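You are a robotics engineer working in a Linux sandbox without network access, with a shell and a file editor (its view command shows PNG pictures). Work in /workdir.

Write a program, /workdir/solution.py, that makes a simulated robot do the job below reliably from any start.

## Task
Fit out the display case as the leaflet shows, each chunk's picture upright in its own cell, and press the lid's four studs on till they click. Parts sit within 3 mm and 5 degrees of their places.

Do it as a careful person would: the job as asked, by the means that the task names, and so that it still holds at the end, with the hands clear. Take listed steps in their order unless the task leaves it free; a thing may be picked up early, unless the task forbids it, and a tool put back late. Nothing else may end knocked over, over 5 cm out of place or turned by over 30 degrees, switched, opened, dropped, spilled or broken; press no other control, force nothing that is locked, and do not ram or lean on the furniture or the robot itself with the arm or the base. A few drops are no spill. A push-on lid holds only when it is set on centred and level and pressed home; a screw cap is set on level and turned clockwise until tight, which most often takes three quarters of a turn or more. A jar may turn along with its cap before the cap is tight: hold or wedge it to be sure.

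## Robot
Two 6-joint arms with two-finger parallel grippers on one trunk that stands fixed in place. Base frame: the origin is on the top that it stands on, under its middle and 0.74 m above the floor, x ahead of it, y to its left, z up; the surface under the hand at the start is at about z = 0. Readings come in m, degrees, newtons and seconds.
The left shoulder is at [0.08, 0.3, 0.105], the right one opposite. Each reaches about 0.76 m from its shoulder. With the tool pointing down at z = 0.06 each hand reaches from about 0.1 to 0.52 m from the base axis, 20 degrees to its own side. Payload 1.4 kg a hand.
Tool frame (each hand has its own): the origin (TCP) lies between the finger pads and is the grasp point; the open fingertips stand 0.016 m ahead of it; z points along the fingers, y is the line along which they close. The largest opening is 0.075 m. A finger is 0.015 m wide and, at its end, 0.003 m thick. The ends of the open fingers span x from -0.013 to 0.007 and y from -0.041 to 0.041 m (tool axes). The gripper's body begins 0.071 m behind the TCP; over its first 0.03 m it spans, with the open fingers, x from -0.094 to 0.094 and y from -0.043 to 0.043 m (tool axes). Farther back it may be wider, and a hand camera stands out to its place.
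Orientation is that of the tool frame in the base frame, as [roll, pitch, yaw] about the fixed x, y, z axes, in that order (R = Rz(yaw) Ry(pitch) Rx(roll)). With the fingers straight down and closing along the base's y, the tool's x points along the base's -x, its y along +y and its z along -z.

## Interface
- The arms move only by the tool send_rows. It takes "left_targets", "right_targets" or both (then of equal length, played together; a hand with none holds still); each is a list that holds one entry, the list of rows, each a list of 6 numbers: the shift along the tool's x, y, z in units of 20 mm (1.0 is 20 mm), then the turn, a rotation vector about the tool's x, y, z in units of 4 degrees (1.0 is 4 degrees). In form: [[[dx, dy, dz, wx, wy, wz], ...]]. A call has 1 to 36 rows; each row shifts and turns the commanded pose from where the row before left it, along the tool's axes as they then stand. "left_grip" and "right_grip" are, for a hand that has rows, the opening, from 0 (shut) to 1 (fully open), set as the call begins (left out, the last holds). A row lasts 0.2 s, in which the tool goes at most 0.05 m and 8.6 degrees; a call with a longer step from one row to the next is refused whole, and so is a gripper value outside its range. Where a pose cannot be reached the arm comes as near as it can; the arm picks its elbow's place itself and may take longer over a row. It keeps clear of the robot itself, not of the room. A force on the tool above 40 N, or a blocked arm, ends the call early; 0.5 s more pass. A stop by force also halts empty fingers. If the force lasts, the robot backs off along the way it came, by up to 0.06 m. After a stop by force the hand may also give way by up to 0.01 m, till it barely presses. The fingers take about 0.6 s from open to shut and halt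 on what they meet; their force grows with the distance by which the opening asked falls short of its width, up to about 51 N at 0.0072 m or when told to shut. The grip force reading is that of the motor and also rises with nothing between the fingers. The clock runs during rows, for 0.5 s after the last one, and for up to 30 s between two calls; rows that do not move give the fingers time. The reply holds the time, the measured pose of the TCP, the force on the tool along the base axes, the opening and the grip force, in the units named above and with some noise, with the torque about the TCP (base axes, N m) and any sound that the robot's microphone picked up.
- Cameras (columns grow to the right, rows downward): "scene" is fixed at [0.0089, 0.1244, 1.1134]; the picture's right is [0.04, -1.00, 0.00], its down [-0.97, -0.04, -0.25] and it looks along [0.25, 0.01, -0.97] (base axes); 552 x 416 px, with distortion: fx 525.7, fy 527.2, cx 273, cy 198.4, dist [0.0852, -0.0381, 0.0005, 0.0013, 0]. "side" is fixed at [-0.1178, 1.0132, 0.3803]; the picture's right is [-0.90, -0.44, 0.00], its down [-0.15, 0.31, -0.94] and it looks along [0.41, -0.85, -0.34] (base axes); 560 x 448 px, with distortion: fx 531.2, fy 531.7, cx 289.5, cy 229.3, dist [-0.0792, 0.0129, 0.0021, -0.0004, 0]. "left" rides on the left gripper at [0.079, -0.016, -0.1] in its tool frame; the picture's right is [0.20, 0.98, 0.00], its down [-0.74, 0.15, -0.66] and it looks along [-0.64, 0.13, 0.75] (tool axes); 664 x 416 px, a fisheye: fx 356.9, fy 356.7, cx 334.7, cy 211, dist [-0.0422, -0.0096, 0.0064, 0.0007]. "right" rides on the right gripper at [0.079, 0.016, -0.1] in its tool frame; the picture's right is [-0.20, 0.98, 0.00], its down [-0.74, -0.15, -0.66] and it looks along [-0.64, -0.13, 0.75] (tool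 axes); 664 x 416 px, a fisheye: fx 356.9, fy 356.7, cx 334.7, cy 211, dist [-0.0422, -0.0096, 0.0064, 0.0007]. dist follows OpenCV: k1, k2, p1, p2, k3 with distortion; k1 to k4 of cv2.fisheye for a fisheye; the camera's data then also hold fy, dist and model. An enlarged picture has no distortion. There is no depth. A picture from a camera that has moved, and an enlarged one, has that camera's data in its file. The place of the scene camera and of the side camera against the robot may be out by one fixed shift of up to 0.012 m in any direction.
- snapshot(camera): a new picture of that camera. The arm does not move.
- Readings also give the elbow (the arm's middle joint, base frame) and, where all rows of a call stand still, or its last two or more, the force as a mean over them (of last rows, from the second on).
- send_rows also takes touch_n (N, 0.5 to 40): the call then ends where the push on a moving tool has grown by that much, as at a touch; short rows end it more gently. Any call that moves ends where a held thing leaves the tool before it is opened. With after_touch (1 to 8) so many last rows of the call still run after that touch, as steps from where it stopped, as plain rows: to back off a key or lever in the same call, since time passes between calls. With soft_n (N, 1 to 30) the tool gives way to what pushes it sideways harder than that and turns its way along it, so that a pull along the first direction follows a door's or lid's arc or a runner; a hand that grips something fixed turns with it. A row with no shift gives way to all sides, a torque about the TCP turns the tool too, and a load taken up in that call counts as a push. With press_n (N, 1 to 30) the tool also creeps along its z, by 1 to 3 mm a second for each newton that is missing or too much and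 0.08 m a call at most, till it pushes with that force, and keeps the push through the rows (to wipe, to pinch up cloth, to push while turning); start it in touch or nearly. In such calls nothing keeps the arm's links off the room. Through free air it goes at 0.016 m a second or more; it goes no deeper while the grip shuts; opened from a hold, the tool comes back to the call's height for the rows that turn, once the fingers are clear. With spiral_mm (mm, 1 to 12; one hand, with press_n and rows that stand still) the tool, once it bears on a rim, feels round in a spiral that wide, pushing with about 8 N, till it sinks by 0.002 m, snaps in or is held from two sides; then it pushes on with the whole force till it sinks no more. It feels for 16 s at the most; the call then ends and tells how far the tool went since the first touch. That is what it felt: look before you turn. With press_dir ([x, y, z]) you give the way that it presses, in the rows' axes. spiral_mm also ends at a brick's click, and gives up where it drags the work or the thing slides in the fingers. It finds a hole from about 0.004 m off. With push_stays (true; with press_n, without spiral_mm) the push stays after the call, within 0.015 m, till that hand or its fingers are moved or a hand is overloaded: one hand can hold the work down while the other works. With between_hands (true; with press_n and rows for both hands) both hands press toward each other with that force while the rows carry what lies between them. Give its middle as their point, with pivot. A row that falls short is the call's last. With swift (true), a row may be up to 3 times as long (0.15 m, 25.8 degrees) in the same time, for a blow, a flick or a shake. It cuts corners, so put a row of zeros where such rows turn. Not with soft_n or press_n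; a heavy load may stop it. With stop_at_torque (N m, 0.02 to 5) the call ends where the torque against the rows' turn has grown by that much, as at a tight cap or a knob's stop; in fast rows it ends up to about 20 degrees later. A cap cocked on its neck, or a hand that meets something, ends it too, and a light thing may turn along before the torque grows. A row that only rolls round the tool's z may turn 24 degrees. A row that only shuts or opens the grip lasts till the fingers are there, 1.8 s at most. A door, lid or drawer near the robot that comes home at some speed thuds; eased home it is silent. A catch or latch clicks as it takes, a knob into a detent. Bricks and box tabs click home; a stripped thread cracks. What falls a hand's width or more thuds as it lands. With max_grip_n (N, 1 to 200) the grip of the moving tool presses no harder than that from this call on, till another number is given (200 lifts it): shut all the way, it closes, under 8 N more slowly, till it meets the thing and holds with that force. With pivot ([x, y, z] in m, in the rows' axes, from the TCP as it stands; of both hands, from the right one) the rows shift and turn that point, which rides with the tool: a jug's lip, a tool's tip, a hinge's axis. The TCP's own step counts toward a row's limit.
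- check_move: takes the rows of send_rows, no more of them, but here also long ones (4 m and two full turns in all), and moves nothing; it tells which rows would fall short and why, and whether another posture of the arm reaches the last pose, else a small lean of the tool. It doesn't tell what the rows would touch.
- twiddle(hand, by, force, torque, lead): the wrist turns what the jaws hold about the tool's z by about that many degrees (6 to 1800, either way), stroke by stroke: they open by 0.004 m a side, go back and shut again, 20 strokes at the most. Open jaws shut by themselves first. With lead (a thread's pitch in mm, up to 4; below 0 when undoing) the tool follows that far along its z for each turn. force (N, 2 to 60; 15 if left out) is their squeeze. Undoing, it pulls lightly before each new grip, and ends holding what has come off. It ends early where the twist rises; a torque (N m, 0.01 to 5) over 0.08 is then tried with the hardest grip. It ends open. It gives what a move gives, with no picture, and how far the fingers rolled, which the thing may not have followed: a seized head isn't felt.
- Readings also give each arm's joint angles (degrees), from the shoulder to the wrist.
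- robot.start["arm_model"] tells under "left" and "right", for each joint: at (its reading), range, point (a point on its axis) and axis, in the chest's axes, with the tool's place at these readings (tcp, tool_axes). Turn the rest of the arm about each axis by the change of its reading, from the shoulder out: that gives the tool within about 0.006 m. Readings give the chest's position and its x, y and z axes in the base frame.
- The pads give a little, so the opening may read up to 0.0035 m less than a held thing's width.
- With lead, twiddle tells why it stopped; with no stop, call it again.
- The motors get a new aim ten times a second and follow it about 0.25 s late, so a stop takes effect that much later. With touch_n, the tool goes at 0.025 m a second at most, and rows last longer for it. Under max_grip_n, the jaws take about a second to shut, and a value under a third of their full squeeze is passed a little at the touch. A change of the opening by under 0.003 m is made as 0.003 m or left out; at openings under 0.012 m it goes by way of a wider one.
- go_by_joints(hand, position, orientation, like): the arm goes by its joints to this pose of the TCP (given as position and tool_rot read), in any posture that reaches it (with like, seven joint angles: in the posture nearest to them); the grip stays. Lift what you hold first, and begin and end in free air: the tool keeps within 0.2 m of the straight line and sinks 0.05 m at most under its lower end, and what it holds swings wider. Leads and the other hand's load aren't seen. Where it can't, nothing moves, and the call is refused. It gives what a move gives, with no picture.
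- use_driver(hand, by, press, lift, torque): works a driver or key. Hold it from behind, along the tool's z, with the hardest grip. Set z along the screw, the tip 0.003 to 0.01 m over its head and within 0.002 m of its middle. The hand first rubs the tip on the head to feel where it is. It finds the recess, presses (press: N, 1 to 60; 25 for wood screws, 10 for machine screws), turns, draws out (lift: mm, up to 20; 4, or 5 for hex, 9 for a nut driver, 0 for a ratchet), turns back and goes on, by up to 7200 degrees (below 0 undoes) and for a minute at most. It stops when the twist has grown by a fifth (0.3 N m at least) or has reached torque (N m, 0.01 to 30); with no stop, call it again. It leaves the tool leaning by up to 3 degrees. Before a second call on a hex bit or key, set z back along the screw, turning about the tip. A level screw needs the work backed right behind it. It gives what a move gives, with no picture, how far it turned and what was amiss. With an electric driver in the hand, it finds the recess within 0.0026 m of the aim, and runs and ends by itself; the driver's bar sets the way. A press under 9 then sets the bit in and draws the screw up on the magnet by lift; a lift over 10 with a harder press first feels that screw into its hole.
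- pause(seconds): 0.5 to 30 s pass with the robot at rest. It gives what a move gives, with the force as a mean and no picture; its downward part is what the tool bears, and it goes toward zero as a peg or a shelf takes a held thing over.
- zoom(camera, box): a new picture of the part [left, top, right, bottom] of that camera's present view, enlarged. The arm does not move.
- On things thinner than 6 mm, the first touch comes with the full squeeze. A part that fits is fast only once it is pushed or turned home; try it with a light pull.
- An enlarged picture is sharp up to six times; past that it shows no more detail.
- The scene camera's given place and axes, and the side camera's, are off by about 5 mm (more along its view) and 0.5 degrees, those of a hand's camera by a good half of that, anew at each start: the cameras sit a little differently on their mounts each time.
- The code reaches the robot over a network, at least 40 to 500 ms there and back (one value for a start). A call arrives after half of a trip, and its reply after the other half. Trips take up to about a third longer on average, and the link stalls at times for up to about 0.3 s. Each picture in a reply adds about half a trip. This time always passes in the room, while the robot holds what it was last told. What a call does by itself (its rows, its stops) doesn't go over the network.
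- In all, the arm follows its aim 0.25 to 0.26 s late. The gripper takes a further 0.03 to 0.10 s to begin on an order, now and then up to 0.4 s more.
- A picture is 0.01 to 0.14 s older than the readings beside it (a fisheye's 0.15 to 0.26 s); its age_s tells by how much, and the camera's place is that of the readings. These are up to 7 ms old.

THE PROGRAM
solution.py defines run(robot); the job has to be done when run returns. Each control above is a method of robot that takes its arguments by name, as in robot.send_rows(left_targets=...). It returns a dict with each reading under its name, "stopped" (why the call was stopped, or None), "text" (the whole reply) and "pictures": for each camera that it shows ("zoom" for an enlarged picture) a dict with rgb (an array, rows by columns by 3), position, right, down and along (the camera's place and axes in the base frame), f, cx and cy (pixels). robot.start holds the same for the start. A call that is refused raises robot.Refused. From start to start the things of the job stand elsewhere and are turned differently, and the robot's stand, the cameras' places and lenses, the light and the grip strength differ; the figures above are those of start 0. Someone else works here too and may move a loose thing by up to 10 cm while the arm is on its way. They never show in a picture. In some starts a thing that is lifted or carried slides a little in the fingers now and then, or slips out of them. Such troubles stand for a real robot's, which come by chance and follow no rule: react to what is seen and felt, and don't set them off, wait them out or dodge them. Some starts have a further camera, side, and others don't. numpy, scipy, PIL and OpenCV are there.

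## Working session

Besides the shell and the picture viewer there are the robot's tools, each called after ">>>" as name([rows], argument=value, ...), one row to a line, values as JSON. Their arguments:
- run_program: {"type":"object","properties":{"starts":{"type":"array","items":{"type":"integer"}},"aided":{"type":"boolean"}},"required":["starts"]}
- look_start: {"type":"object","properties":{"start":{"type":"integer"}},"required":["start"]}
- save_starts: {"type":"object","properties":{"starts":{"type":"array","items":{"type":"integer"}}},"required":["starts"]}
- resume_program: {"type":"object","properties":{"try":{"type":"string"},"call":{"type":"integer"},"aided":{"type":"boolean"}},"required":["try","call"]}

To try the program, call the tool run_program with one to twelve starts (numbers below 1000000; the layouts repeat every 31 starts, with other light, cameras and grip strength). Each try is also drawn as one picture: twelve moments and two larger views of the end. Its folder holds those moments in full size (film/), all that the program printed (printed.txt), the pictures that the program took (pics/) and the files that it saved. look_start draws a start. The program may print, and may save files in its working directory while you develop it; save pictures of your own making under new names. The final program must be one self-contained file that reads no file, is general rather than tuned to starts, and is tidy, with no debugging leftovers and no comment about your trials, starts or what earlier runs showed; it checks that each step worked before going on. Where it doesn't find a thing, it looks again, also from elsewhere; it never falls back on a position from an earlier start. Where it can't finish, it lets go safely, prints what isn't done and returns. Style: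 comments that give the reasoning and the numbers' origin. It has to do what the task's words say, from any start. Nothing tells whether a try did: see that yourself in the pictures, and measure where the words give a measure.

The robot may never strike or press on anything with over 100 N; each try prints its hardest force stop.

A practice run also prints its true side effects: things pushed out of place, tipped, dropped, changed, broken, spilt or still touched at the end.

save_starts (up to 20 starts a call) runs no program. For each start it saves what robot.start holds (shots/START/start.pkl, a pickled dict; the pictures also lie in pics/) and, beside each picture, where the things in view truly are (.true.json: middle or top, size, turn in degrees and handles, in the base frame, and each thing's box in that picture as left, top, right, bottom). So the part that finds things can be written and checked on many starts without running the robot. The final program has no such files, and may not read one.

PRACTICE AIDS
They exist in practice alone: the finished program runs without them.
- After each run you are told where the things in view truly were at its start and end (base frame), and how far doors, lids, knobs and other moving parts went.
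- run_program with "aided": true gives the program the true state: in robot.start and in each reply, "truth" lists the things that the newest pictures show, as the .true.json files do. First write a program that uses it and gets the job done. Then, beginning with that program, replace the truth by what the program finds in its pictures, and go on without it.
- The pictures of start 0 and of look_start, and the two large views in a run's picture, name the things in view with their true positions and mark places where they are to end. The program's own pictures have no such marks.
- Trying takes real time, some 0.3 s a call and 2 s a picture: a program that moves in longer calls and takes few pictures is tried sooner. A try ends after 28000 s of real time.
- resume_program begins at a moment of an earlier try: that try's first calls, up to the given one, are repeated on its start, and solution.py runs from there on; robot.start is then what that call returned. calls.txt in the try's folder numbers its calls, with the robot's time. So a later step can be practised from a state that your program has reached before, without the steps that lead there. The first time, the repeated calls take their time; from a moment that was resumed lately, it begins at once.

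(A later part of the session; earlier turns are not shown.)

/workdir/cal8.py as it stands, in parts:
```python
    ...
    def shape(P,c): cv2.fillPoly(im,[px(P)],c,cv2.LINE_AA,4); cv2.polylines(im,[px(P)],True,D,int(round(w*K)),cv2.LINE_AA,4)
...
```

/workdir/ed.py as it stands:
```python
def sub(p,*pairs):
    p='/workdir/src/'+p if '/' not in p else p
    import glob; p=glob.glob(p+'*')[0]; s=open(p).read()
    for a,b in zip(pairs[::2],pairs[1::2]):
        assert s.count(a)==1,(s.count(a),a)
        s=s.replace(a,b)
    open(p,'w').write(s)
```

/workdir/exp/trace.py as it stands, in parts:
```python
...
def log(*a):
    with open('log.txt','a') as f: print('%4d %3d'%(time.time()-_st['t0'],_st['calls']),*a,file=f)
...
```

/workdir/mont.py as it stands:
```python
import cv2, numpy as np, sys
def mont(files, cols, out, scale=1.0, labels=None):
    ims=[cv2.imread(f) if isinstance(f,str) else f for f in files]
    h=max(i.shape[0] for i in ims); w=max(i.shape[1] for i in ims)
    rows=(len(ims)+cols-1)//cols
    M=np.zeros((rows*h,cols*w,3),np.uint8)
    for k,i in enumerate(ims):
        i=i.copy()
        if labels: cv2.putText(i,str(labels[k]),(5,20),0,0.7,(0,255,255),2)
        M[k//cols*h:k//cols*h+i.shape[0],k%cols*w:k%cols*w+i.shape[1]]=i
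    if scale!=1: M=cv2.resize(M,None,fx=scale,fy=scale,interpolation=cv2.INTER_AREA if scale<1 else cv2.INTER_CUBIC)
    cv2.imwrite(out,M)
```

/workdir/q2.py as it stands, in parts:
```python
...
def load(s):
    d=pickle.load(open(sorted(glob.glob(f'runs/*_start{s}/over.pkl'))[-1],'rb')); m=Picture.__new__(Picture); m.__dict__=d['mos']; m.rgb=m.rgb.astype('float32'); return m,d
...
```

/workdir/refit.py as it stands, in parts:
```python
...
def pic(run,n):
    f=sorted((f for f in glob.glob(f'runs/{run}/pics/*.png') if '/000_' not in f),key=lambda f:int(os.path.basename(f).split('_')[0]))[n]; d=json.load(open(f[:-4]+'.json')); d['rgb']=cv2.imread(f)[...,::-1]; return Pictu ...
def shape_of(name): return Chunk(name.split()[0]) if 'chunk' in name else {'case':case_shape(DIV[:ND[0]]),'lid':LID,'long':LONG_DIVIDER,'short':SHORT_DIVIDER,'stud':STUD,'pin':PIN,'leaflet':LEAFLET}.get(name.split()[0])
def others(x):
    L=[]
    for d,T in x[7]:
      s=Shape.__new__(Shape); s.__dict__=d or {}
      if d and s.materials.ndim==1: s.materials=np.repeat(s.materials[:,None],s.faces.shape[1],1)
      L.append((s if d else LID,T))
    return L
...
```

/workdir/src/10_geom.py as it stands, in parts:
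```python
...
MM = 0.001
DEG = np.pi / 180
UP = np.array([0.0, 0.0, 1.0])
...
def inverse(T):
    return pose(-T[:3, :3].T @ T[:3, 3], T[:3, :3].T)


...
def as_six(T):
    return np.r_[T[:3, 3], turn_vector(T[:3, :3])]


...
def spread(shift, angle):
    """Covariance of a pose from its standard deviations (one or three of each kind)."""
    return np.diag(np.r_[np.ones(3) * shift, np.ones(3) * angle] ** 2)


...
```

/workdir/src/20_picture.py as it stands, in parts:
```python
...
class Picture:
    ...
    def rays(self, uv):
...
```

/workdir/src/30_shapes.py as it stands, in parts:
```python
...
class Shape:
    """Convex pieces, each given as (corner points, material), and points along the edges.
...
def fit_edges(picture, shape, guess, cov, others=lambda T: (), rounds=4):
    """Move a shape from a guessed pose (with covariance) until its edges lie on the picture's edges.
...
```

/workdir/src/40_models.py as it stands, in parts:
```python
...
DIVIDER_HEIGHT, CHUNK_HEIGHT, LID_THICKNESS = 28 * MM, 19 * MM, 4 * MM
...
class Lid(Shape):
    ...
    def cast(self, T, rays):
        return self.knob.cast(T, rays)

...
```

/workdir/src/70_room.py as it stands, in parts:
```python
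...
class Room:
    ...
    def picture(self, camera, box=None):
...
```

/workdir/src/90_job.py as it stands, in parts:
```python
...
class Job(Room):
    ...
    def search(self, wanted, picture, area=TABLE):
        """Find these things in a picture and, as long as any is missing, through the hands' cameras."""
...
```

```bash
cd /workdir && export OMP_NUM_THREADS=1 PYTHONPATH=.:$PYTHONPATH; cat fits.py | head -20; python fits.py 066_start84 85 86 88 102 104 106 H416 C3; sed -n 220,345p src/70_room.py
```

```text
import sys,pickle,cv2,glob
from mont import mont
def load(run):
    f=open(glob.glob(f'runs/{run}/fits.pkl')[0],'rb'); D={}
    try:
        while True: x=pickle.load(f); D[x[0]]=x
    except EOFError: return D
if __name__=='__main__':
    ims=[];lab=[];H=330; cols=3
    for a in sys.argv[1:]:
        if a.startswith('H'): H=int(a[1:])
        elif a.startswith('C'): cols=int(a[1:])
        elif '_' in a: D=load(a); r=a.split('start')[1]
        else:
            for j in D[int(a)][2]:
                i=cv2.imdecode(j,1); ims.append(cv2.resize(i,(i.shape[1]*H//i.shape[0],H),interpolation=cv2.INTER_AREA)); lab.append(f'{r} #{a} '+D[int(a)][1])
    mont(ims,min(cols,len(ims)),'v/a.png',1,lab)
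    def doubt(self, thing, fit, picture):
        """The error that a fit has however good it looks. Blur and my sizes misplace an edge a little,
        which in a small thing makes a large error of distance and tilt."""
        eye = inverse(fit.T)[:3, 3] - thing.shape.middle
        share = 0.001 + (0.05 * MM + thing.shape.smear * length(eye) / picture.focal[0]) / thing.shape.high[0]
        return spread(0.1 * MM, share * np.array([2, 2, 0.5])) + np.pad(np.outer(eye, eye) * share ** 2, (0, 3))

    def measure(self, thing, picture, *slacks):
        """Refine a thing's pose from a picture; False if it is not seen. It may have moved by the first slack or,
        if that gives no good fit, by the next; the arm may then also be further off than was thought."""
        camera, tried = self.cameras[picture.camera], []
        _, J = self.belief.between(camera, thing)
        arms = [arm for arm in self.arms if (arm is camera.parent) != (arm is self.hand_of(thing))]
        astray = sum(J[:, arm.span][:, :6] @ J[:, arm.span][:, :6].T for arm in arms)
        for k, slack in enumerate(slacks):
            fit = self.fit(thing, picture, 2 * J @ self.belief.cov @ J.T + slack + astray * ((0.2 + 0.6 * k) * DEG) ** 2)
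            needed = max(tried[0][2].count if tried else 0, 1)      # a wider fit must not win by hiding its edges
            tried.append((fit.share * min(fit.count / needed, fit.count >= thing.least / 2) - 0.07 * k, k, fit))
            if max(tried)[0] > thing.enough + 0.2:
                break
        share, k, fit = max(tried)
        if share < thing.enough - thing.leeway or not thing.shows_colour(picture, picture.T @ fit.T):
            return False
        doubt = self.doubt(thing, fit, picture)
        self.belief.loosen(thing, slacks[k])
        for arm, angle in itertools.product(arms, (0.1, 0.2, 0.3, 0.5)):
            if self.belief.surprise(J, fit, doubt) > 3.5:
                trace("surprise", self.belief.surprise(J, fit, doubt))
                arm.loosen(angle * DEG)
        trace("measured", self, thing, camera, fit, doubt)
        self.belief.learn(J, fit, doubt)
        return True

    def let_down(self, thing, shape, T):
        """The pose in which a thing of this shape, let down level from over T, comes to rest on what is under it."""
        middle, level = carry(T, shape.middle) * [1, 1, 0], np.arange(0, 0.06, 0.5 * MM)
        foot = (shape.spread_points(0.85) - shape.middle) @ T[:3, :3].T * [1, 1, 0]
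        columns, heights = middle + foot[:, None] + level[:, None] * UP, np.zeros(len(foot))
        for other, place in self.solids([thing])[len(FIXTURES):]:
            heights = np.maximum(heights, (level * (other.clearance(place, columns) <= 0)).max(1))
        steepest = 0.6 if shape.radius > 0.05 else 0
        *slope, height = linprog([0, 0, 1], -(foot + UP), -heights, bounds=[(-steepest, steepest)] * 2 + [(0, 1)]).x
        return pose(middle + height * UP, turn(np.arctan([slope[1], -slope[0], 0]))) @ shifted(T, -middle)

    def rests(self, thing, shape, T, eye):
        """A thing that seems to lie on the mat at T may also lie nearer to the eye, on top of something."""
        sight, rests = eye - carry(T, shape.middle), [T]
        for height in 0, RIM:
            for _ in range(2):
                rest = self.let_down(thing, shape, shifted(T, sight * [1, 1, 0] * height / sight[2]))
                height = (carry(rest, shape.middle) - carry(T, shape.middle))[2]
            if all(np.abs(rest - earlier).max() > 0.006 for earlier in rests):
                rests.append(rest)
        core, others = shape.spread_points(0.6), self.solids([thing])[len(FIXTURES):]
        return [rest for rest in rests if all(other.clearance(place, carry(rest, core)).min() > -MM for other, place in others)]

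    def on_mat(self, T):
        return ((T[:2, 3] > self.mat[0]) & (T[:2, 3] < self.mat[1] + 0.03)).all()

    def guesses(self, thing, picture, area):
        """Where a picture may show a thing: each time a picture to judge by, a pose, a lie and how vague the turn is."""

        def enlarged(T):
            if not thing.handled or picture.camera != "scene":
                return picture
            return self.close_up("scene", carry(T, thing.shape.corners)[:, None] + box((-30, 30), (-30, 30), (0, 20)))

        def best(count, spots, others):         # leaving out what is just a detail of one of the others
            behind = ((T, picture.on_level(picture.pixel([T[:3, 3] + thing.level * UP]), 5 * MM)) for T in spots)
            return itertools.islice((T for T, point in behind if self.on_mat(T) and not self.hidden(picture.camera, point, others)[0]), count)

        narrow, small = min(thing.reach, np.ptp(thing.shape.corners[:, 1])) < 0.05, thing.shape.radius < 0.05
        others = self.solids([thing], self.arms * picture.shows_arms)
        for T in [*thing.homes(), *best(2 if thing.handled else 6, thing.guesses(picture, area), others if narrow else [])]:
            yield enlarged(T), T, thing.upright, 3 * DEG
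        if thing.handled:
            parts = self.solids([other for other in self.things if other is thing or not other.lie], self.arms)
            for spot in best(3, thing.fallen_spots(picture, area), parts if small else []):
                view = enlarged(spot)
                for T, lie, vague in thing.lies_at(spot):
                    yield from ((view, rest, lie, vague) for rest in self.rests(thing, lie.shape, T, picture.T[:3, 3]))

    def choose(self, thing, guesses):
        """Believe a thing to lie as in that of these guesses which fits its picture best; False if none fits."""
        before, tried = (thing.parent, thing.local, thing.lie, thing.shape, self.belief.cov.copy()), []
        for picture, guess, lie, vague in guesses:
            camera = self.cameras[picture.camera]
            thing.rest_at(guess, 0.1, 1.0, lie)
            G, J = self.belief.between(camera, thing)
            ray = unit(inverse(G)[:3, 3])       # the guess tells the direction in which it lies, and its turn
            told = np.pad(np.eye(3) - np.outer(ray, ray), (0, 3)) / (thing.vague * thing.pitch) ** 2
            told[3:, 3:] = np.outer(guess[2, :3], guess[2, :3]) / vague ** 2
            fit = self.fit(thing, picture, np.linalg.inv(np.linalg.inv(J @ self.belief.cov @ J.T) + told))
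            picture.T, T = camera.T, camera.T @ fit.T
            fits = fit.share >= thing.enough and fit.count >= thing.least and thing.shows_colour(picture, T)
            if fits and self.on_mat(T) and thing.could_be(picture, T, fit.share, self.solids([thing])[len(FIXTURES):]):
                merit = fit.count / (fit.count / fit.share + 2 * thing.least * thing.handled)      # a few points prove little
                tried.append((merit + thing.favour * (lie is thing.upright), len(tried), picture, guess, lie, J, fit))
            else:
                tried.append((0, len(tried)))
            if len(tried) % 2 == 0 and max(tried)[0] > thing.enough + thing.favour + 0.15 and not thing.handled:
                break
        if not tried or not max(tried)[0]:
            thing.parent, thing.local, thing.lie, thing.shape, self.belief.cov = before
            return False
        _, _, picture, guess, lie, J, fit = max(tried)
        thing.rest_at(guess, 0.1, 1.0, lie)
        self.belief.learn(J, fit, self.doubt(thing, fit, picture))
        thing.known, thing.in_doubt, picture.T = True, thing.handled, self.cameras[picture.camera].T
        thing.confirm(picture)
        trace("found", self, thing)
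        return True

    def find(self, thing, picture, area=TABLE):
        """Search a picture for a thing that lies somewhere on the table."""
        picture.T = self.cameras[picture.camera].T
        return self.choose(thing, list(self.guesses(thing, picture, area)))

    # ---- keeping clear

    def clearance(self, arm, q, gap, load=None, without=(), beside=None):
        """For each row of joint angles, the least distance of the arm from anything else. load is (thing, its pose
        in the hand); the things in without do not count; beside lists solids to go by instead of the other arm's."""
        balls = hand_balls(arm.side, gap)
        if load:
            thing, held = load
```

View /workdir/v/a.png

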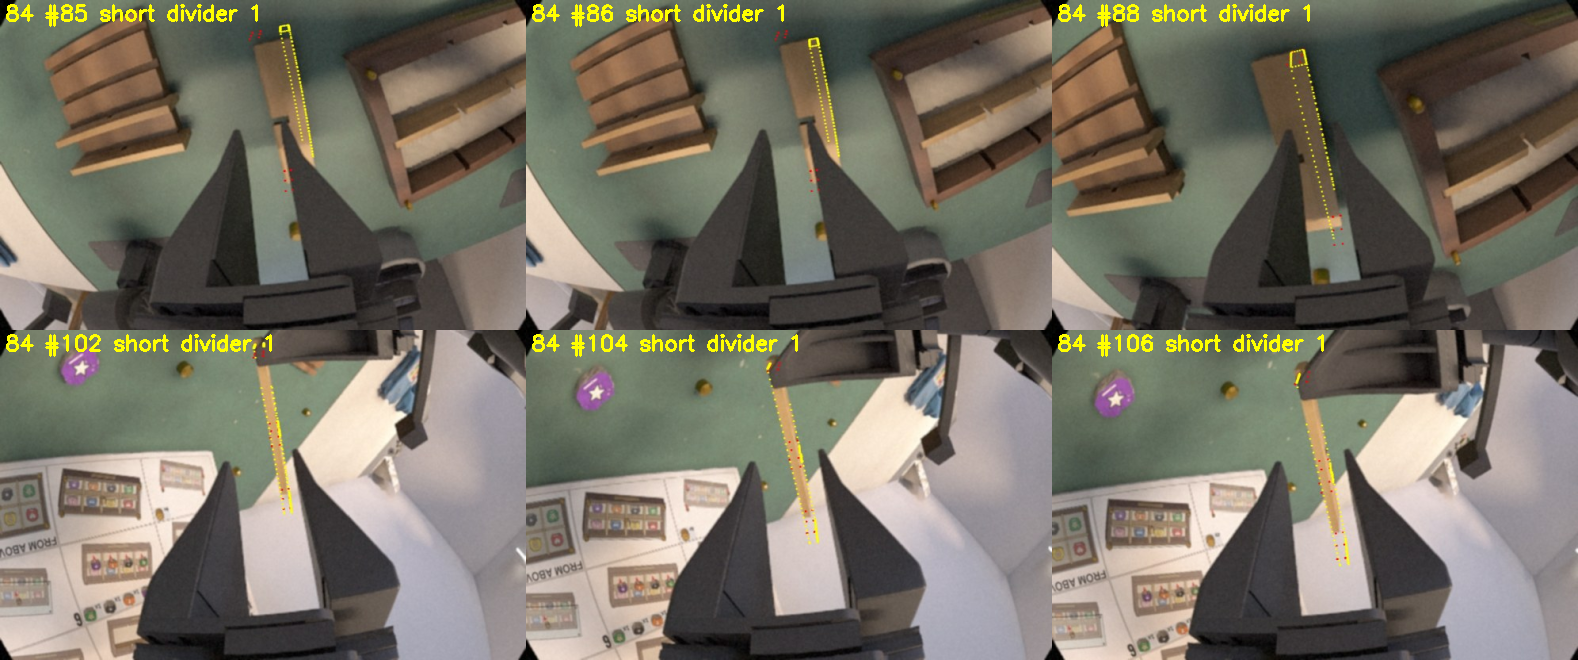

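```bash
cd /workdir; cat src/30_shapes.py | sed -n 1,216p; grep -h "plan .*divider.*\] *$" runs/0[3-6]*/log.txt | wc -l; grep "plan .*divider.*\] *$" runs/0[3-6]*/log.txt | sed 's/runs.//; s/.log.txt//; s/  */ /g' | head -30
```

```text
# ---------------------------------------------------------------- shapes and their fit to pictures

# Typical tint() of each material, sampled from enlarged pictures. Edges next to HIDING are not used.
MAT, WALNUT, FELT, PINE, BEECH, BRASS, PAPER, SLOT, STONE, SHEET, STEEL, HIDING = range(12)
TINTS = np.array([[-0.24, -0.27, 4.35], [0.42, -0.28, 4.05], [0.14, -0.20, 5.00], [0.30, -0.46, 4.70],
                  [0.42, -0.45, 4.35], [0.10, -0.80, 4.20], [0.12, -0.08, 5.15], [0.42, -0.28, 3.75],
                  [0.14, -0.12, 4.90], [0.00, -0.12, 4.50], [-0.1, -0.19, 4.25], [0.05, 0.05, 3.90]])
# Behind the lid's sheet all is a dull grey, from which only the mat and the wood's top faces differ, by this much.
HAZY = np.zeros_like(TINTS)
HAZY[[MAT, WALNUT, PINE]] = [-0.07, -0.02, 0.1], [0.08, -0.02, 0.0], [0.1, -0.12, 0.2]


def block(x, y, z):
    return np.array(list(itertools.product(x, y, z)), float)


def line(a, b, pitch=3 * MM):
    """Points along an edge, each with the edge's direction (n x 6)."""
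    a, b = np.asarray(a, float), np.asarray(b, float)
    n = max(2, round(length(b - a) / pitch))
    return np.c_[a + np.outer((np.arange(n) + 0.5) / n, b - a), np.tile(unit(b - a), (n, 1))]


def loop(corners, pitch=3 * MM):
    return np.vstack([line(a, b, pitch) for a, b in zip(corners, np.roll(corners, -1, 0))])


def rectangle(half_x, half_y, z):
    return np.array([[half_x, half_y, z], [-half_x, half_y, z], [-half_x, -half_y, z], [half_x, -half_y, z]])


class Shape:
    """Convex pieces, each given as (corner points, material), and points along the edges.
    berth is how much further than from other things the arms stay away from it."""

    smear = 0.5         # pixels by which blur and gloss may make it look larger or smaller
    roughness = 0.12 * MM       # how far its true edges may lie from mine

    def __init__(self, pieces, edges=(), berth=0.0):
        self.berth = berth
        faces = [np.unique(ConvexHull(points).equations.round(7), axis=0) for points, _ in pieces]
        most = max(map(len, faces))
        self.faces = np.array([np.vstack([f] + [f[:1]] * (most - len(f))) for f in faces])
        self.materials = np.array([[material] * most for _, material in pieces])
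        self.corners = np.vstack([points for points, _ in pieces])
        self.low, self.high = self.corners.min(0), self.corners.max(0)
        self.middle, self.radius = (self.low + self.high) / 2, length(self.high - self.low) / 2
        self.edges = np.vstack(edges) if len(edges) else np.zeros((0, 6))

    def spread_points(self, share, pitch=0.012):
        """Points all through the shape's bounding box, shrunk to that share of its size."""
        axes = (np.linspace(low, high, int((high - low) / pitch) + 2) for low, high in zip(self.low, self.high))
        return self.middle + share * (block(*axes) - self.middle)

    def resting(self, R):
        """Its pose when it is turned by R and touches the ground, with its middle over the origin."""
        T = pose(-R @ self.middle, R)
        return shifted(T, -carry(T, self.corners)[:, 2].min() * UP)

    def cast(self, T, rays):
        """Distance, material and face normal that rays from the camera meet; T is the shape's pose there."""
        normals = self.faces[..., :3]
        outside = (normals @ inverse(T)[:3, 3] + self.faces[..., 3])[..., None].astype(np.float32)
        slope = normals.astype(np.float32) @ (rays @ T[:3, :3]).T.astype(np.float32)
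        at = -outside / np.where(slope == 0, 1e-12, slope)
        entering = np.where(slope < 0, at, -np.inf)
        enter, leave = entering.max(1), np.where(slope >= 0, at, np.inf).min(1)
        enter = np.where((enter < leave) & (enter > 0), enter, np.inf)
        piece, ray = enter.argmin(0), np.arange(len(rays))
        face = entering[piece, :, ray].argmax(1)
        return enter[piece, ray], self.materials[piece, face], normals[piece, face] @ T[:3, :3].T

    def clearance(self, T, points):
        """A lower bound of each point's distance from the shape at pose T."""
        local = carry(inverse(T), points)
        distance = np.maximum(self.low - local, local - self.high).max(-1)
        near = distance < 0.11
        distance[near] = (self.faces[..., :3] @ local[near].T + self.faces[..., 3:]).max(1).min(0)
        return distance

    def outline(self, picture, T, others):
        """Edge points that show in the picture: places, pixel normals, and the step in tint across each."""
        X, uv, normal = edge_pixels(picture, T, self.edges)
        keep = picture.inside(uv)
        edges, X, uv, normal = self.edges[keep], X[keep], uv[keep], normal[keep]
        scene = [(self, T)] + list(others)
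        distance = np.linalg.norm(X, axis=1)
        _, materials, faces = map(np.array, zip(*(cast(scene, picture.rays(uv + side * normal)) for side in (-1.5, 1.5))))
        step = tint_step(materials, (materials != MAT) & (faces @ picture.T[2, :3] < 0.3), behind_sheet(others, X))
        keep = (cast(scene, unit(X))[0] > distance - 1.5 * MM) & (materials != HIDING).all(0) & step.any(1)
        return edges[keep, :3], normal[keep], step[keep]

    def fit(self, picture, guess, cov, others):
        return fit_edges(picture, self, guess, cov, others)


def cast(scene, rays):
    """What rays meet first among (shape, pose) pairs; the mat where they meet nothing."""
    distance, material, normal = np.full(len(rays), np.inf), np.full(len(rays), MAT), np.zeros((len(rays), 3))
    for shape, T in scene:
        middle = carry(T, shape.middle)
        passing = np.flatnonzero(middle @ middle - np.maximum(rays @ middle, 0) ** 2 < shape.radius ** 2)
        if len(passing):
            d, m, n = shape.cast(T, rays[passing])
            nearer = d < distance[passing]
            met = passing[nearer]
            distance[met], material[met], normal[met] = d[nearer], m[nearer], n[nearer]
    return distance, material, normal


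def behind_sheet(scene, X):
    hazy = np.zeros(len(X), bool)
    for shape, T in scene:
        if shape is LID:
            hazy = Shape.cast(LID, T, unit(X))[0] < np.linalg.norm(X, axis=1) - MM
    return hazy


def tint_step(materials, upright, hazy):
    """From the first of two faces to the second. An upright face is darker, and takes on the colour of its neighbour."""
    clear = np.diff(TINTS[materials] - upright[..., None] * [0, 0, 0.3], axis=0)[0]
    clear[upright.any(0), :2] *= 0.55
    clear[:, 2] = np.clip(clear[:, 2], -0.7, 0.7)
    return np.where(hazy[:, None], np.diff(HAZY[materials] * ~upright[..., None], axis=0)[0], clear)


def edge_pixels(picture, T, edges):
    X = carry(T, edges[:, :3])
    uv = picture.project(X)
    along = unit(picture.project(carry(T, edges[:, :3] + 1e-4 * edges[:, 3:6])) - uv)
    return X, uv, np.c_[-along[:, 1], along[:, 0]]


def find_steps(picture, uv, normal, step, reach, strip=2):
    """Along each normal, the places (pixels) where the colour changes, and how well each change
    matches the expected step in tint. Where the step is given as zero, any step in brightness counts."""
    s = np.arange(-reach - 4.0, reach + 5.0)
    along = np.c_[-normal[:, 1], normal[:, 0]]
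    track = uv[:, None] + s[:, None] * normal[:, None]
    profile = np.mean([picture.sample(track + k * along[:, None]) for k in range(-strip, strip + 1)], 0)
    slope = np.linalg.norm(profile[:, 2:] - profile[:, :-2], axis=2)
    before, here, after = slope[:, 2:-4], slope[:, 3:-3], slope[:, 4:-2]
    offset = s[4:-4] + np.clip(0.5 * (after - before) / np.maximum(2 * here - before - after, 1e-3), -0.5, 0.5)
    beside = tint((profile[:, :-2] + profile[:, 1:-1] + profile[:, 2:]) / 3)
    change = np.clip(beside[:, 6:] - beside[:, :-6], [-1, -1, -0.5], [1, 1, 0.5])
    trust = 1 / np.array([0.08, 0.14, 0.45]) ** 2       # shade changes brightness most, red/green least
    size = (step ** 2 * trust).sum(1, keepdims=True)
    match = np.clip((change * (step * trust)[:, None]).sum(2) / np.maximum(size, 1e-9) / 0.7, 0, 1) ** 2
    match = np.where(size > 0, match, np.clip(np.abs(change[..., 2]) / 0.2, 0, 1) ** 2)
    match[~step[:, :2].any(1)] *= 0.5                   # a step in brightness alone may be a shadow's
    strongest = cv2.dilate(here, np.ones((1, 7), np.uint8))
    peak = (here > before) & (here >= after) & (here > 0.5 * strongest) & picture.inside(track[:, 4:-4], 2)
    weight = match * peak
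    best = np.argsort(-weight, axis=1)[:, :6]
    return np.take_along_axis(offset, best, 1), np.take_along_axis(weight, best, 1)


class Fit:
    """A shape's pose in a camera's frame, its covariance (own frame), what the picture alone
    tells (information, and pull away from the guess), and the share of edge points that were found."""

    def __init__(self, T, cov, information=None, pull=None, share=0.0, count=0):
        self.T, self.cov, self.information, self.pull = T, cov, information, pull
        self.share, self.count = share, count


def fit_edges(picture, shape, guess, cov, others=lambda T: (), rounds=4):
    """Move a shape from a guessed pose (with covariance) until its edges lie on the picture's edges.
    others(T) lists the (shape, pose) pairs around it."""
    prior, T, open_cov = np.linalg.inv(cov), guess, cov
    trials = np.random.default_rng(0).standard_normal((3000, 6))
    for stage in range(rounds):
        X, normal, step = shape.outline(picture, T, others(T))
        if len(X) < 8:
            return Fit(guess, cov)
        uv = picture.project(carry(T, X))
        gradient = np.stack([((picture.project(carry(T, X + 1e-5 * e)) - uv) * normal).sum(1) / 1e-5 for e in np.eye(3)], 1)
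        J = np.c_[gradient, np.cross(X, gradient)]
        width = np.sqrt(((J @ open_cov) * J).sum(1))
        offset, weight = find_steps(picture, uv, normal, step, int(np.clip(3 * width.max(), 5 if stage > 1 else 9, 70)))
        floor = np.maximum(0.6, shape.roughness * np.linalg.norm(gradient, axis=1))
        base = as_six(inverse(guess) @ T)
        x = np.zeros(6)
        if stage == 0 and np.median(width) > 1.5:
            x = search_edges(J, offset, weight, trials @ np.linalg.cholesky(cov).T, width, prior)
        for blur in (6, 4, 3, 2, 1.5, 1.2, 1, 1)[min(2 * stage, 4):]:
            sigma = (floor * blur)[:, None]
            miss = offset - (J @ x)[:, None]
            p = weight * np.exp(-0.5 * (miss / sigma) ** 2)
            sure = p.sum(1) / (p.sum(1) + 0.12)
            target = (p * offset).sum(1) / (p.sum(1) + 1e-12)
            Jw = J * (sure / sigma[:, 0] ** 2)[:, None] * min(0.5, 30 / len(J))     # neighbours share their errors
            information = Jw.T @ J
            x = np.linalg.solve(information + prior, Jw.T @ target - prior @ base)
        T = T @ nudge(x)
        open_cov = np.linalg.inv(information + prior)
    found = np.minimum((weight * (np.abs(miss) < 2 * sigma)).sum(1) / 0.25, 1)
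    return Fit(T, open_cov, information, (information + prior) @ as_six(inverse(guess) @ T),
               found.mean(), found.sum())


def search_edges(J, offset, weight, trials, width, prior):
    """Coarse to fine, the change of pose among many trials that brings most edge points near a step."""
    some = slice(None, None, max(1, len(J) // 200))
    J, offset, weight, width = J[some], offset[some], weight[some], width[some]
    grid, rows = np.arange(-80, 81), np.arange(len(J))
    best = np.zeros((1, 6))
    for scale in (1.3, 0.45, 0.18, 0.07):
        sigma = np.maximum(1.2, 0.25 * scale * width)[:, None, None]
        table = (weight[..., None] * np.exp(-0.5 * ((offset[..., None] - grid) / sigma) ** 2)).max(1)
        x = np.vstack([best, best[np.arange(len(trials)) % len(best)] + scale * trials])
        score = table[rows, np.clip(np.rint(x @ J.T).astype(int), -80, 80) + 80].mean(1)
        best = x[np.argsort(0.002 * ((x @ prior) * x).sum(1) - score)[:20]]
    return best[0]


17
033_start48: 223 24 plan long divider at [0.32 0.21 0. ] taking 0.00 direct 2.79 left tilt 0 [0.22 0.07]
036_start74: 323 92 plan short divider 3 at [0.12 0.4 0. ] taking 1.08 direct inf left tilt 20 [0.18 0.53]
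037_start84: 223 53 plan short divider 1 at [0.29 0.23 0. ] taking 0.00 direct 2.94 left tilt 0 [0.22 0.11]
037_start84: 626 172 plan short divider 2 at [0.26 0.23 0. ] taking 0.00 direct 3.20 left tilt 0 [0.22 0.11]
039_start95: 189 42 plan long divider at [0.34 0.14 0. ] taking 0.00 direct 3.73 left tilt 0 [0.18 0. ]
043_start105: 374 92 plan short divider 3 at [0.12 0.4 0. ] taking 0.63 direct inf left tilt 15 [0.22 0.18]
052_start110: 139 24 plan long divider at [0.32 0.22 0. ] taking 0.00 direct 2.79 left tilt 0 [0.26 0.07]
053_start115: 344 88 plan short divider 1 at [0.29 0.23 0. ] taking 0.00 direct 2.91 left tilt 0 [0.22 0.11]
053_start115: 437 126 plan short divider 2 at [0.26 0.23 0. ] taking 0.00 direct 3.33 left tilt 0 [0.22 0.11]
057_start115: 200 50 plan short divider 1 at [0.29 0.23 0. ] taking 0.00 direct 2.94 left tilt 0 [0.22 0.11]
057_start115: 298 91 plan short divider 2 at [0.26 0.23 0. ] taking 0.00 direct 3.21 left tilt 0 [0.22 0.11]
062_start136: 329 95 plan short divider 3 at [0.12 0.4 0. ] taking 0.62 direct inf left tilt 15 [0.22 0.18]
064_start141: 139 24 plan long divider at [0.32 0.22 0. ] taking 0.00 direct 2.79 left tilt 0 [0.26 0.07]
064_start146: 226 60 plan short divider 1 at [0.29 0.23 0. ] taking 0.00 direct 2.90 left tilt 0 [0.22 0.11]
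064_start146: 294 97 plan short divider 2 at [0.26 0.23 0. ] taking 0.00 direct 3.25 left tilt 0 [0.22 0.11]
066_start157: 99 34 plan long divider at [0.34 0.14 0. ] taking 0.05 direct 3.26 left tilt 5 [ 0.18 -0.03]
066_start84: 205 72 plan short divider 1 at [0.29 0.23 0. ] taking 0.00 direct 3.02 left tilt 0 [0.22 0.11]
```

```bash
cd /workdir && ls *.py; cat lf.py; cat dev.py | head -40; ls runs/066_start84/pics | wc -l; ls -d runs/*/pics | wc -l;  grep -c "meeting" runs/0[3-6]*/log.txt | grep -v ":0"; grep "SETBACK.*hand_over" runs/0[3-6]*/log.txt | cut -c1-120 | grep -v 066_start84
```

```text
batch.py
br.py
c1.py
c2.py
c3.py
c4.py
c5.py
cal1.py
cal2.py
cal3.py
cal4.py
cal5.py
cal6.py
cal7.py
cal8.py
cal9.py
calib.py
ch.py
ch2.py
ch3.py
ch4.py
ch5.py
cmp.py
crop.py
dev.py
ed.py
f0.py
f1.py
f2.py
f3.py
f4.py
fake.py
fits.py
g1.py
g2.py
g3.py
jolt.py
jolt2.py
k1.py
k2.py
k3.py
k4.py
k5.py
k6.py
k7.py
k8.py
k9.py
l1.py
l2.py
l3.py
l4.py
l5.py
l6.py
lf.py
m1.py
m2.py
mont.py
op.py
ortho.py
pa.py
q.py
q2.py
q3.py
q4.py
q5.py
q6.py
q7.py
q8.py
q9.py
refit.py
reg.py
rsv.py
sol_e5_039.py
solution.py
st.py
stiff.py
studfit.py
t1.py
t2.py
t3.py
t4.py
t5.py
t6.py
t7.py
t8.py
t9.py
tab.py
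tc.py
th.py
why.py
import glob,re,sys,numpy as np
np.set_printoptions(precision=1,suppress=True)
for pre in sys.argv[1:]:
    A=[]
    for f in sorted(glob.glob(f'runs/{pre}_*/log.txt')):
        for l in open(f):
            if 'heard: snap' in l:
                F=np.array(re.search(r'F \[([^\]]*)\]',l).group(1).split(','),float); A.append((np.hypot(*F[:2]),F[2]))
    A=np.array(A); print(pre,len(A),*np.percentile(A,[10,50,90,100],axis=0))
import glob,pickle,sys,json,time
import numpy as np
np.set_printoptions(precision=4, suppress=True, linewidth=200)
def trace(*a): pass
for _f in sorted(glob.glob('/workdir/src/*.py')): exec(compile(open(_f).read(),_f,'exec'))
from mont import mont
U=U_=np.r_[[MM]*3,[DEG]*3]
def draw(pic,shape,T,others=(),z=2,im=None,col=None):
    if im is None: im=cv2.resize((255*(pic.rgb[...,::-1]/255)**0.75).astype('uint8'),None,fx=z,fy=z,interpolation=cv2.INTER_CUBIC)
    if isinstance(shape,Chunk): X=np.vstack([circle(.0135,.019,40),line((-.007,-.0106,.019),(.007,-.0106,.019),MM)[:,:3]]); st=np.ones((len(X),1))
    else: X,n,st=shape.outline(pic,T,others)
    for uv,s in zip(pic.project(carry(T,X)),st):
        cv2.circle(im,tuple(np.int32(((uv+.5)*z-.5)*16)),12,col or ((0,255,255) if s.any() else (255,255,0)),-1,cv2.LINE_AA,4)
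    return im
306
160
runs/037_start84/log.txt:1
runs/039_start95/log.txt:2
runs/043_start103/log.txt:1
runs/057_start124/log.txt:1
runs/064_start140/log.txt:1
runs/066_start84/log.txt:12
```

```bash
cd /workdir && cat refit.py; cat st.py | head -30; for d in runs/*/; do n=$(ls $d/pics 2>/dev/null | wc -l); [ $n -gt 0 ] && echo -n "$(basename $d | cut -c1-3) "; done | tr ' ' '\n' | uniq -c | tr '\n' ' '; grep -c "meeting" runs/0[0-2]*/log.txt | grep -v ":0" | tr '\n' ' '
```

```text
from dev import *
from fits import load
import os; ND=[int(os.environ.get('ND',0))]; DIV=[(LONG_DIVIDER,pose(FLOOR*UP))]+[(SHORT_DIVIDER,standing(x*CELL_PITCH,0,np.pi/2,FLOOR)) for x in (0,-1,1)]
def pic(run,n):
    f=sorted((f for f in glob.glob(f'runs/{run}/pics/*.png') if '/000_' not in f),key=lambda f:int(os.path.basename(f).split('_')[0]))[n]; d=json.load(open(f[:-4]+'.json')); d['rgb']=cv2.imread(f)[...,::-1]; return Picture(d)
def shape_of(name): return Chunk(name.split()[0]) if 'chunk' in name else {'case':case_shape(DIV[:ND[0]]),'lid':LID,'long':LONG_DIVIDER,'short':SHORT_DIVIDER,'stud':STUD,'pin':PIN,'leaflet':LEAFLET}.get(name.split()[0])
def others(x):
    L=[]
    for d,T in x[7]:
      s=Shape.__new__(Shape); s.__dict__=d or {}
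      if d and s.materials.ndim==1: s.materials=np.repeat(s.materials[:,None],s.faces.shape[1],1)
      L.append((s if d else LID,T))
    return L
def refit(run,x):
    L=others(x); return shape_of(x[1]).fit(pic(run,x[3][-1]),x[4],x[6]+spread(0.05*MM,0.02*DEG),lambda T:L)
# restore(run, n) -> job at setback n
from dev import *
import dev
class R: Refused=KeyError
def restore(run,n):
    d=pickle.load(open(f'runs/{run}/state{n}.pkl','rb')); r=R(); r.start=pickle.load(open(f'runs/{run}/over.pkl','rb'))['start']
    job=Job(r); M=job.belief.members
    for m,s in zip(M,d['S']):
        for k,v in s.items(): setattr(m,k,(None if v is None else job.belief if v==-1 else M[v]) if k in('parent','load') else v)
        if 'lie_name' in s: m.lie=getattr(m,s['lie_name']); m.shape=m.lie.shape
    job.belief.cov,job.mat,job.truth=d['cov'],d['mat'],d['truth']; job.regroup(); job.front_known=True
    return job
def dry(job):
    np.set_printoptions(precision=3,suppress=True,linewidth=200)
    for a in job.arms:
        def fol(path,step=0,gap=None,free=True,a=a):
            print('follow',a.side,len(path),(path[-1]/DEG).round()); a.q=path[-1]-a.misreading(path[-1])
        a.follow=fol; a.allows=lambda *x:True
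    return job.arms
      1 003       1 005       6 035       8 036      12 037       6 038      12 039      12 043       1 044       1 045       1 046       1 047       1 048       1 049       1 050       1 051      12 052      12 053       3 054       1 055       1 056      12 057       1 058       1 059       1 060      12 062       8 063      12 064      12 065       6 066 runs/025_start24/log.txt:5 runs/025_start25/log.txt:5 runs/025_start26/log.txt:7 runs/025_start28/log.txt:10 runs/026_start21/log.txt:9 runs/026_start23/log.txt:3 runs/026_start24/log.txt:2 runs/026_start28/log.txt:2 runs/026_start29/log.txt:1 runs/026_start30/log.txt:2 
```

```bash
cd /workdir && export OMP_NUM_THREADS=1 PYTHONPATH=.:$PYTHONPATH; python - <<'E'
from ed import sub
sub('30','''        base = as_six(inverse(guess) @ T)
        x = np.zeros(6)
''','''        base, outward = as_six(inverse(guess) @ T), shape.swelling(picture, T, uv, normal)
        x, swell = np.zeros(6), 0
''','''            miss = offset - (J @ x)[:, None]
''','''            miss = offset - (J @ x + swell * outward)[:, None]
''','''            Jw = J * (sure / sigma[:, 0] ** 2)[:, None] * min(0.5, 30 / len(J))     # neighbours share their errors
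            information = Jw.T @ J
            x = np.linalg.solve(information + prior, Jw.T @ target - prior @ base)
''','''            trust = sure / sigma[:, 0] ** 2 * min(0.5, 30 / len(J))     # neighbours share their errors
            gain = trust * outward / (trust @ outward ** 2 + 1)
            Jw = trust[:, None] * (J - np.outer(outward, gain @ J))
            information = Jw.T @ J
            x = np.linalg.solve(information + prior, Jw.T @ target - prior @ base)
            swell = gain @ (target - J @ x)
''','''    def fit(self, picture, guess, cov, others):
        return fit_edges(picture, self, guess, cov, others)
''','''    def swelling(self, picture, T, uv, normal):
        """By how many pixels along their normals blur may shift these edge points, all at once."""
        return np.zeros(len(uv))

    def fit(self, picture, guess, cov, others):
        return fit_edges(picture, self, guess, cov, others)
''')
sub('40','''def divider_shape(*ends):''','''class Slat(Shape):
    """Seen edge on, it is but a few pixels wide; a little blur must not make it seem much nearer."""

    def swelling(self, picture, T, uv, normal):
        before, beyond = (np.isfinite(self.cast(T, picture.rays(uv + side * normal))[0]) for side in (-1.5, 1.5))
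        return SWELL * (before.astype(float) - beyond)
SWELL=1.0


def divider_shape(*ends):''','''np.vstack([foot, foot + DIVIDER_HEIGHT / 2 * UP])]
    return Shape(''','''np.vstack([foot, foot + DIVIDER_HEIGHT / 2 * UP])]
    return Slat(''')
E
grep -n "class FingerOutline" -A6 src/*.py
cat > sw.py <<'E'
from refit import *
import dev,re
np.set_printoptions(precision=1,suppress=True,linewidth=200)
R={0:[],1:[],2:[]}
for d in sorted(sum((glob.glob(f'runs/{p}*') for p in sys.argv[1:]),[])):
    run=d[5:]; D=load(run); want=[]; k=0
    for l in open(d+'/log.txt'):
        if re.search(r' plan .*divider',l): k=2
        m=re.search(r'fit#(\d+) \w+ divider.*(left|right)',l)
        if m and k: want.append(int(m.group(1))); k-=1
    out=[]
    for n in want[:8]:
        x=D[n]; L=others(x); P=pic(run,x[3][-1]); o=[]
        for s in R:
            dev.SWELL=s; f=shape_of(x[1]).fit(P,x[4],spread([4*MM,1.5*MM,8*MM],1*DEG),lambda T:L)
            v=np.r_[as_six(inverse(x[4])@f.T)/U,f.share,np.sqrt(f.cov[2,2])/MM]; R[s].append(v); o.append(v[2])
        out.append('/'.join('%.0f'%z for z in o))
    print(run,' '.join(out))
for s in R: V=np.array(R[s]); print(s,'mean',V.mean(0)*np.r_[np.ones(6),100,1],'sd',V.std(0))
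E
python sw.py 066 065
```

```text
src/55_hand.py:51:class FingerOutline:
src/55_hand.py-52-    """The open fingers as their own camera sees them; fitting it tells how the camera sits on the hand."""
src/55_hand.py-53-
src/55_hand.py-54-    roughness = Shape.roughness
src/55_hand.py-55-
src/55_hand.py-56-    def __init__(self, gap):
src/55_hand.py-57-        g = gap / 2 / MM
065_start147 1/0/0 1/0/0 2/0/0 1/-1/-1 1/-1/-1 1/-1/-1 2/0/0 0/-1/-1
065_start148 -0/-1/-1 1/0/0 2/1/0 1/-0/-0 -1/-3/-3 1/7/-4 2/1/1 1/-0/-1
065_start149 1/1/1 1/0/0 1/-1/-1 -0/-2/-2 1/-1/-1 -0/-1/-2 1/-0/-0 1/0/0
065_start150 3/0/1 1/1/1 1/-1/-2 3/0/-0 -0/-1/-1 1/-2/-4 0/-1/-1 0/-1/-1
065_start151 -0/-1/-1 0/-0/-0 1/-1/-2 0/-1/-1 4/-1/-2 -1/-2/-2 5/0/-0 -0/-1/-1
065_start152 3/1/1 3/1/0 9/3/2 0/-1/-2 6/0/-0 0/-1/-2 8/-1/-1 2/-1/-2
065_start153 3/1/1 0/-0/-0 1/0/0 -0/-1/-1 2/0/0 1/-0/-1 2/-0/-0 0/0/0
065_start154 0/-0/-0 1/-0/-0 0/-1/-2 -0/-2/-2 -1/-2/-2 -0/-2/-2 -0/1/1 0/-1/-2
065_start155 8/-1/-1 1/-0/-0 4/3/3 3/-1/-2 6/-1/-1 -1/-2/-3 5/3/3 3/-1/-1
065_start156 8/1/1 10/0/0 2/1/1 1/0/0 2/1/1 1/0/0 2/-1/-1 1/-0/-0
065_start157 2/1/1 2/2/2 1/-0/-0 -0/-2/-2 4/0/0 -0/-2/-2 1/0/0 0/-0/-0
065_start158 3/-1/-1 1/0/0 2/-0/-1 0/-1/-1 3/1/1 1/0/0 3/-1/-1 1/-0/-1
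066_start112 1/-0/-0 1/0/-0 1/-1/-1 0/-2/-2 1/-2/-2 -0/-1/-1 -3/-3/-3 -1/-1/-1
066_start156 3/1/1 1/1/1 3/1/0 1/-0/-1 3/0/0 2/-0/-0 3/1/1 1/0/0
066_start157 0/-1/-1 1/-1/-1 3/3/3 5/5/5 1/-1/-1 -0/-2/-2 -4/-5/-5 0/-1/-2
066_start76 1/0/0 1/0/0 -0/-1/-1 -1/-2/-2 0/-5/-5 -0/-1/-1 1/-2/-2 2/-2/-2
066_start84 -0/-1/-1 1/-1/-1 1/-0/-0 -0/-1/-2 1/1/2 1/1/2 -2/-2/-2 -0/-0/-0
066_start93 -0/-0/-0 1/0/0 2/-1/-1 2/-1/-1 1/-1/-1 -1/-1/-1 2/-1/-1 1/-0/-0
0 mean [ 0.4  0.2  1.4 -0.2  0.3  0.  83.9  1.7] sd [1.5 0.4 2.  0.7 0.5 0.2 0.1 1. ]
1 mean [-0.1  0.1 -0.3 -0.2  0.5 -0.1 84.7  2.3] sd [1.4 0.3 1.4 0.7 0.6 0.2 0.1 1.5]
2 mean [-0.2  0.1 -0.6 -0.2  0.5 -0.1 84.5  2.3] sd [1.1 0.4 1.4 0.6 0.6 0.2 0.1 1.6]
```

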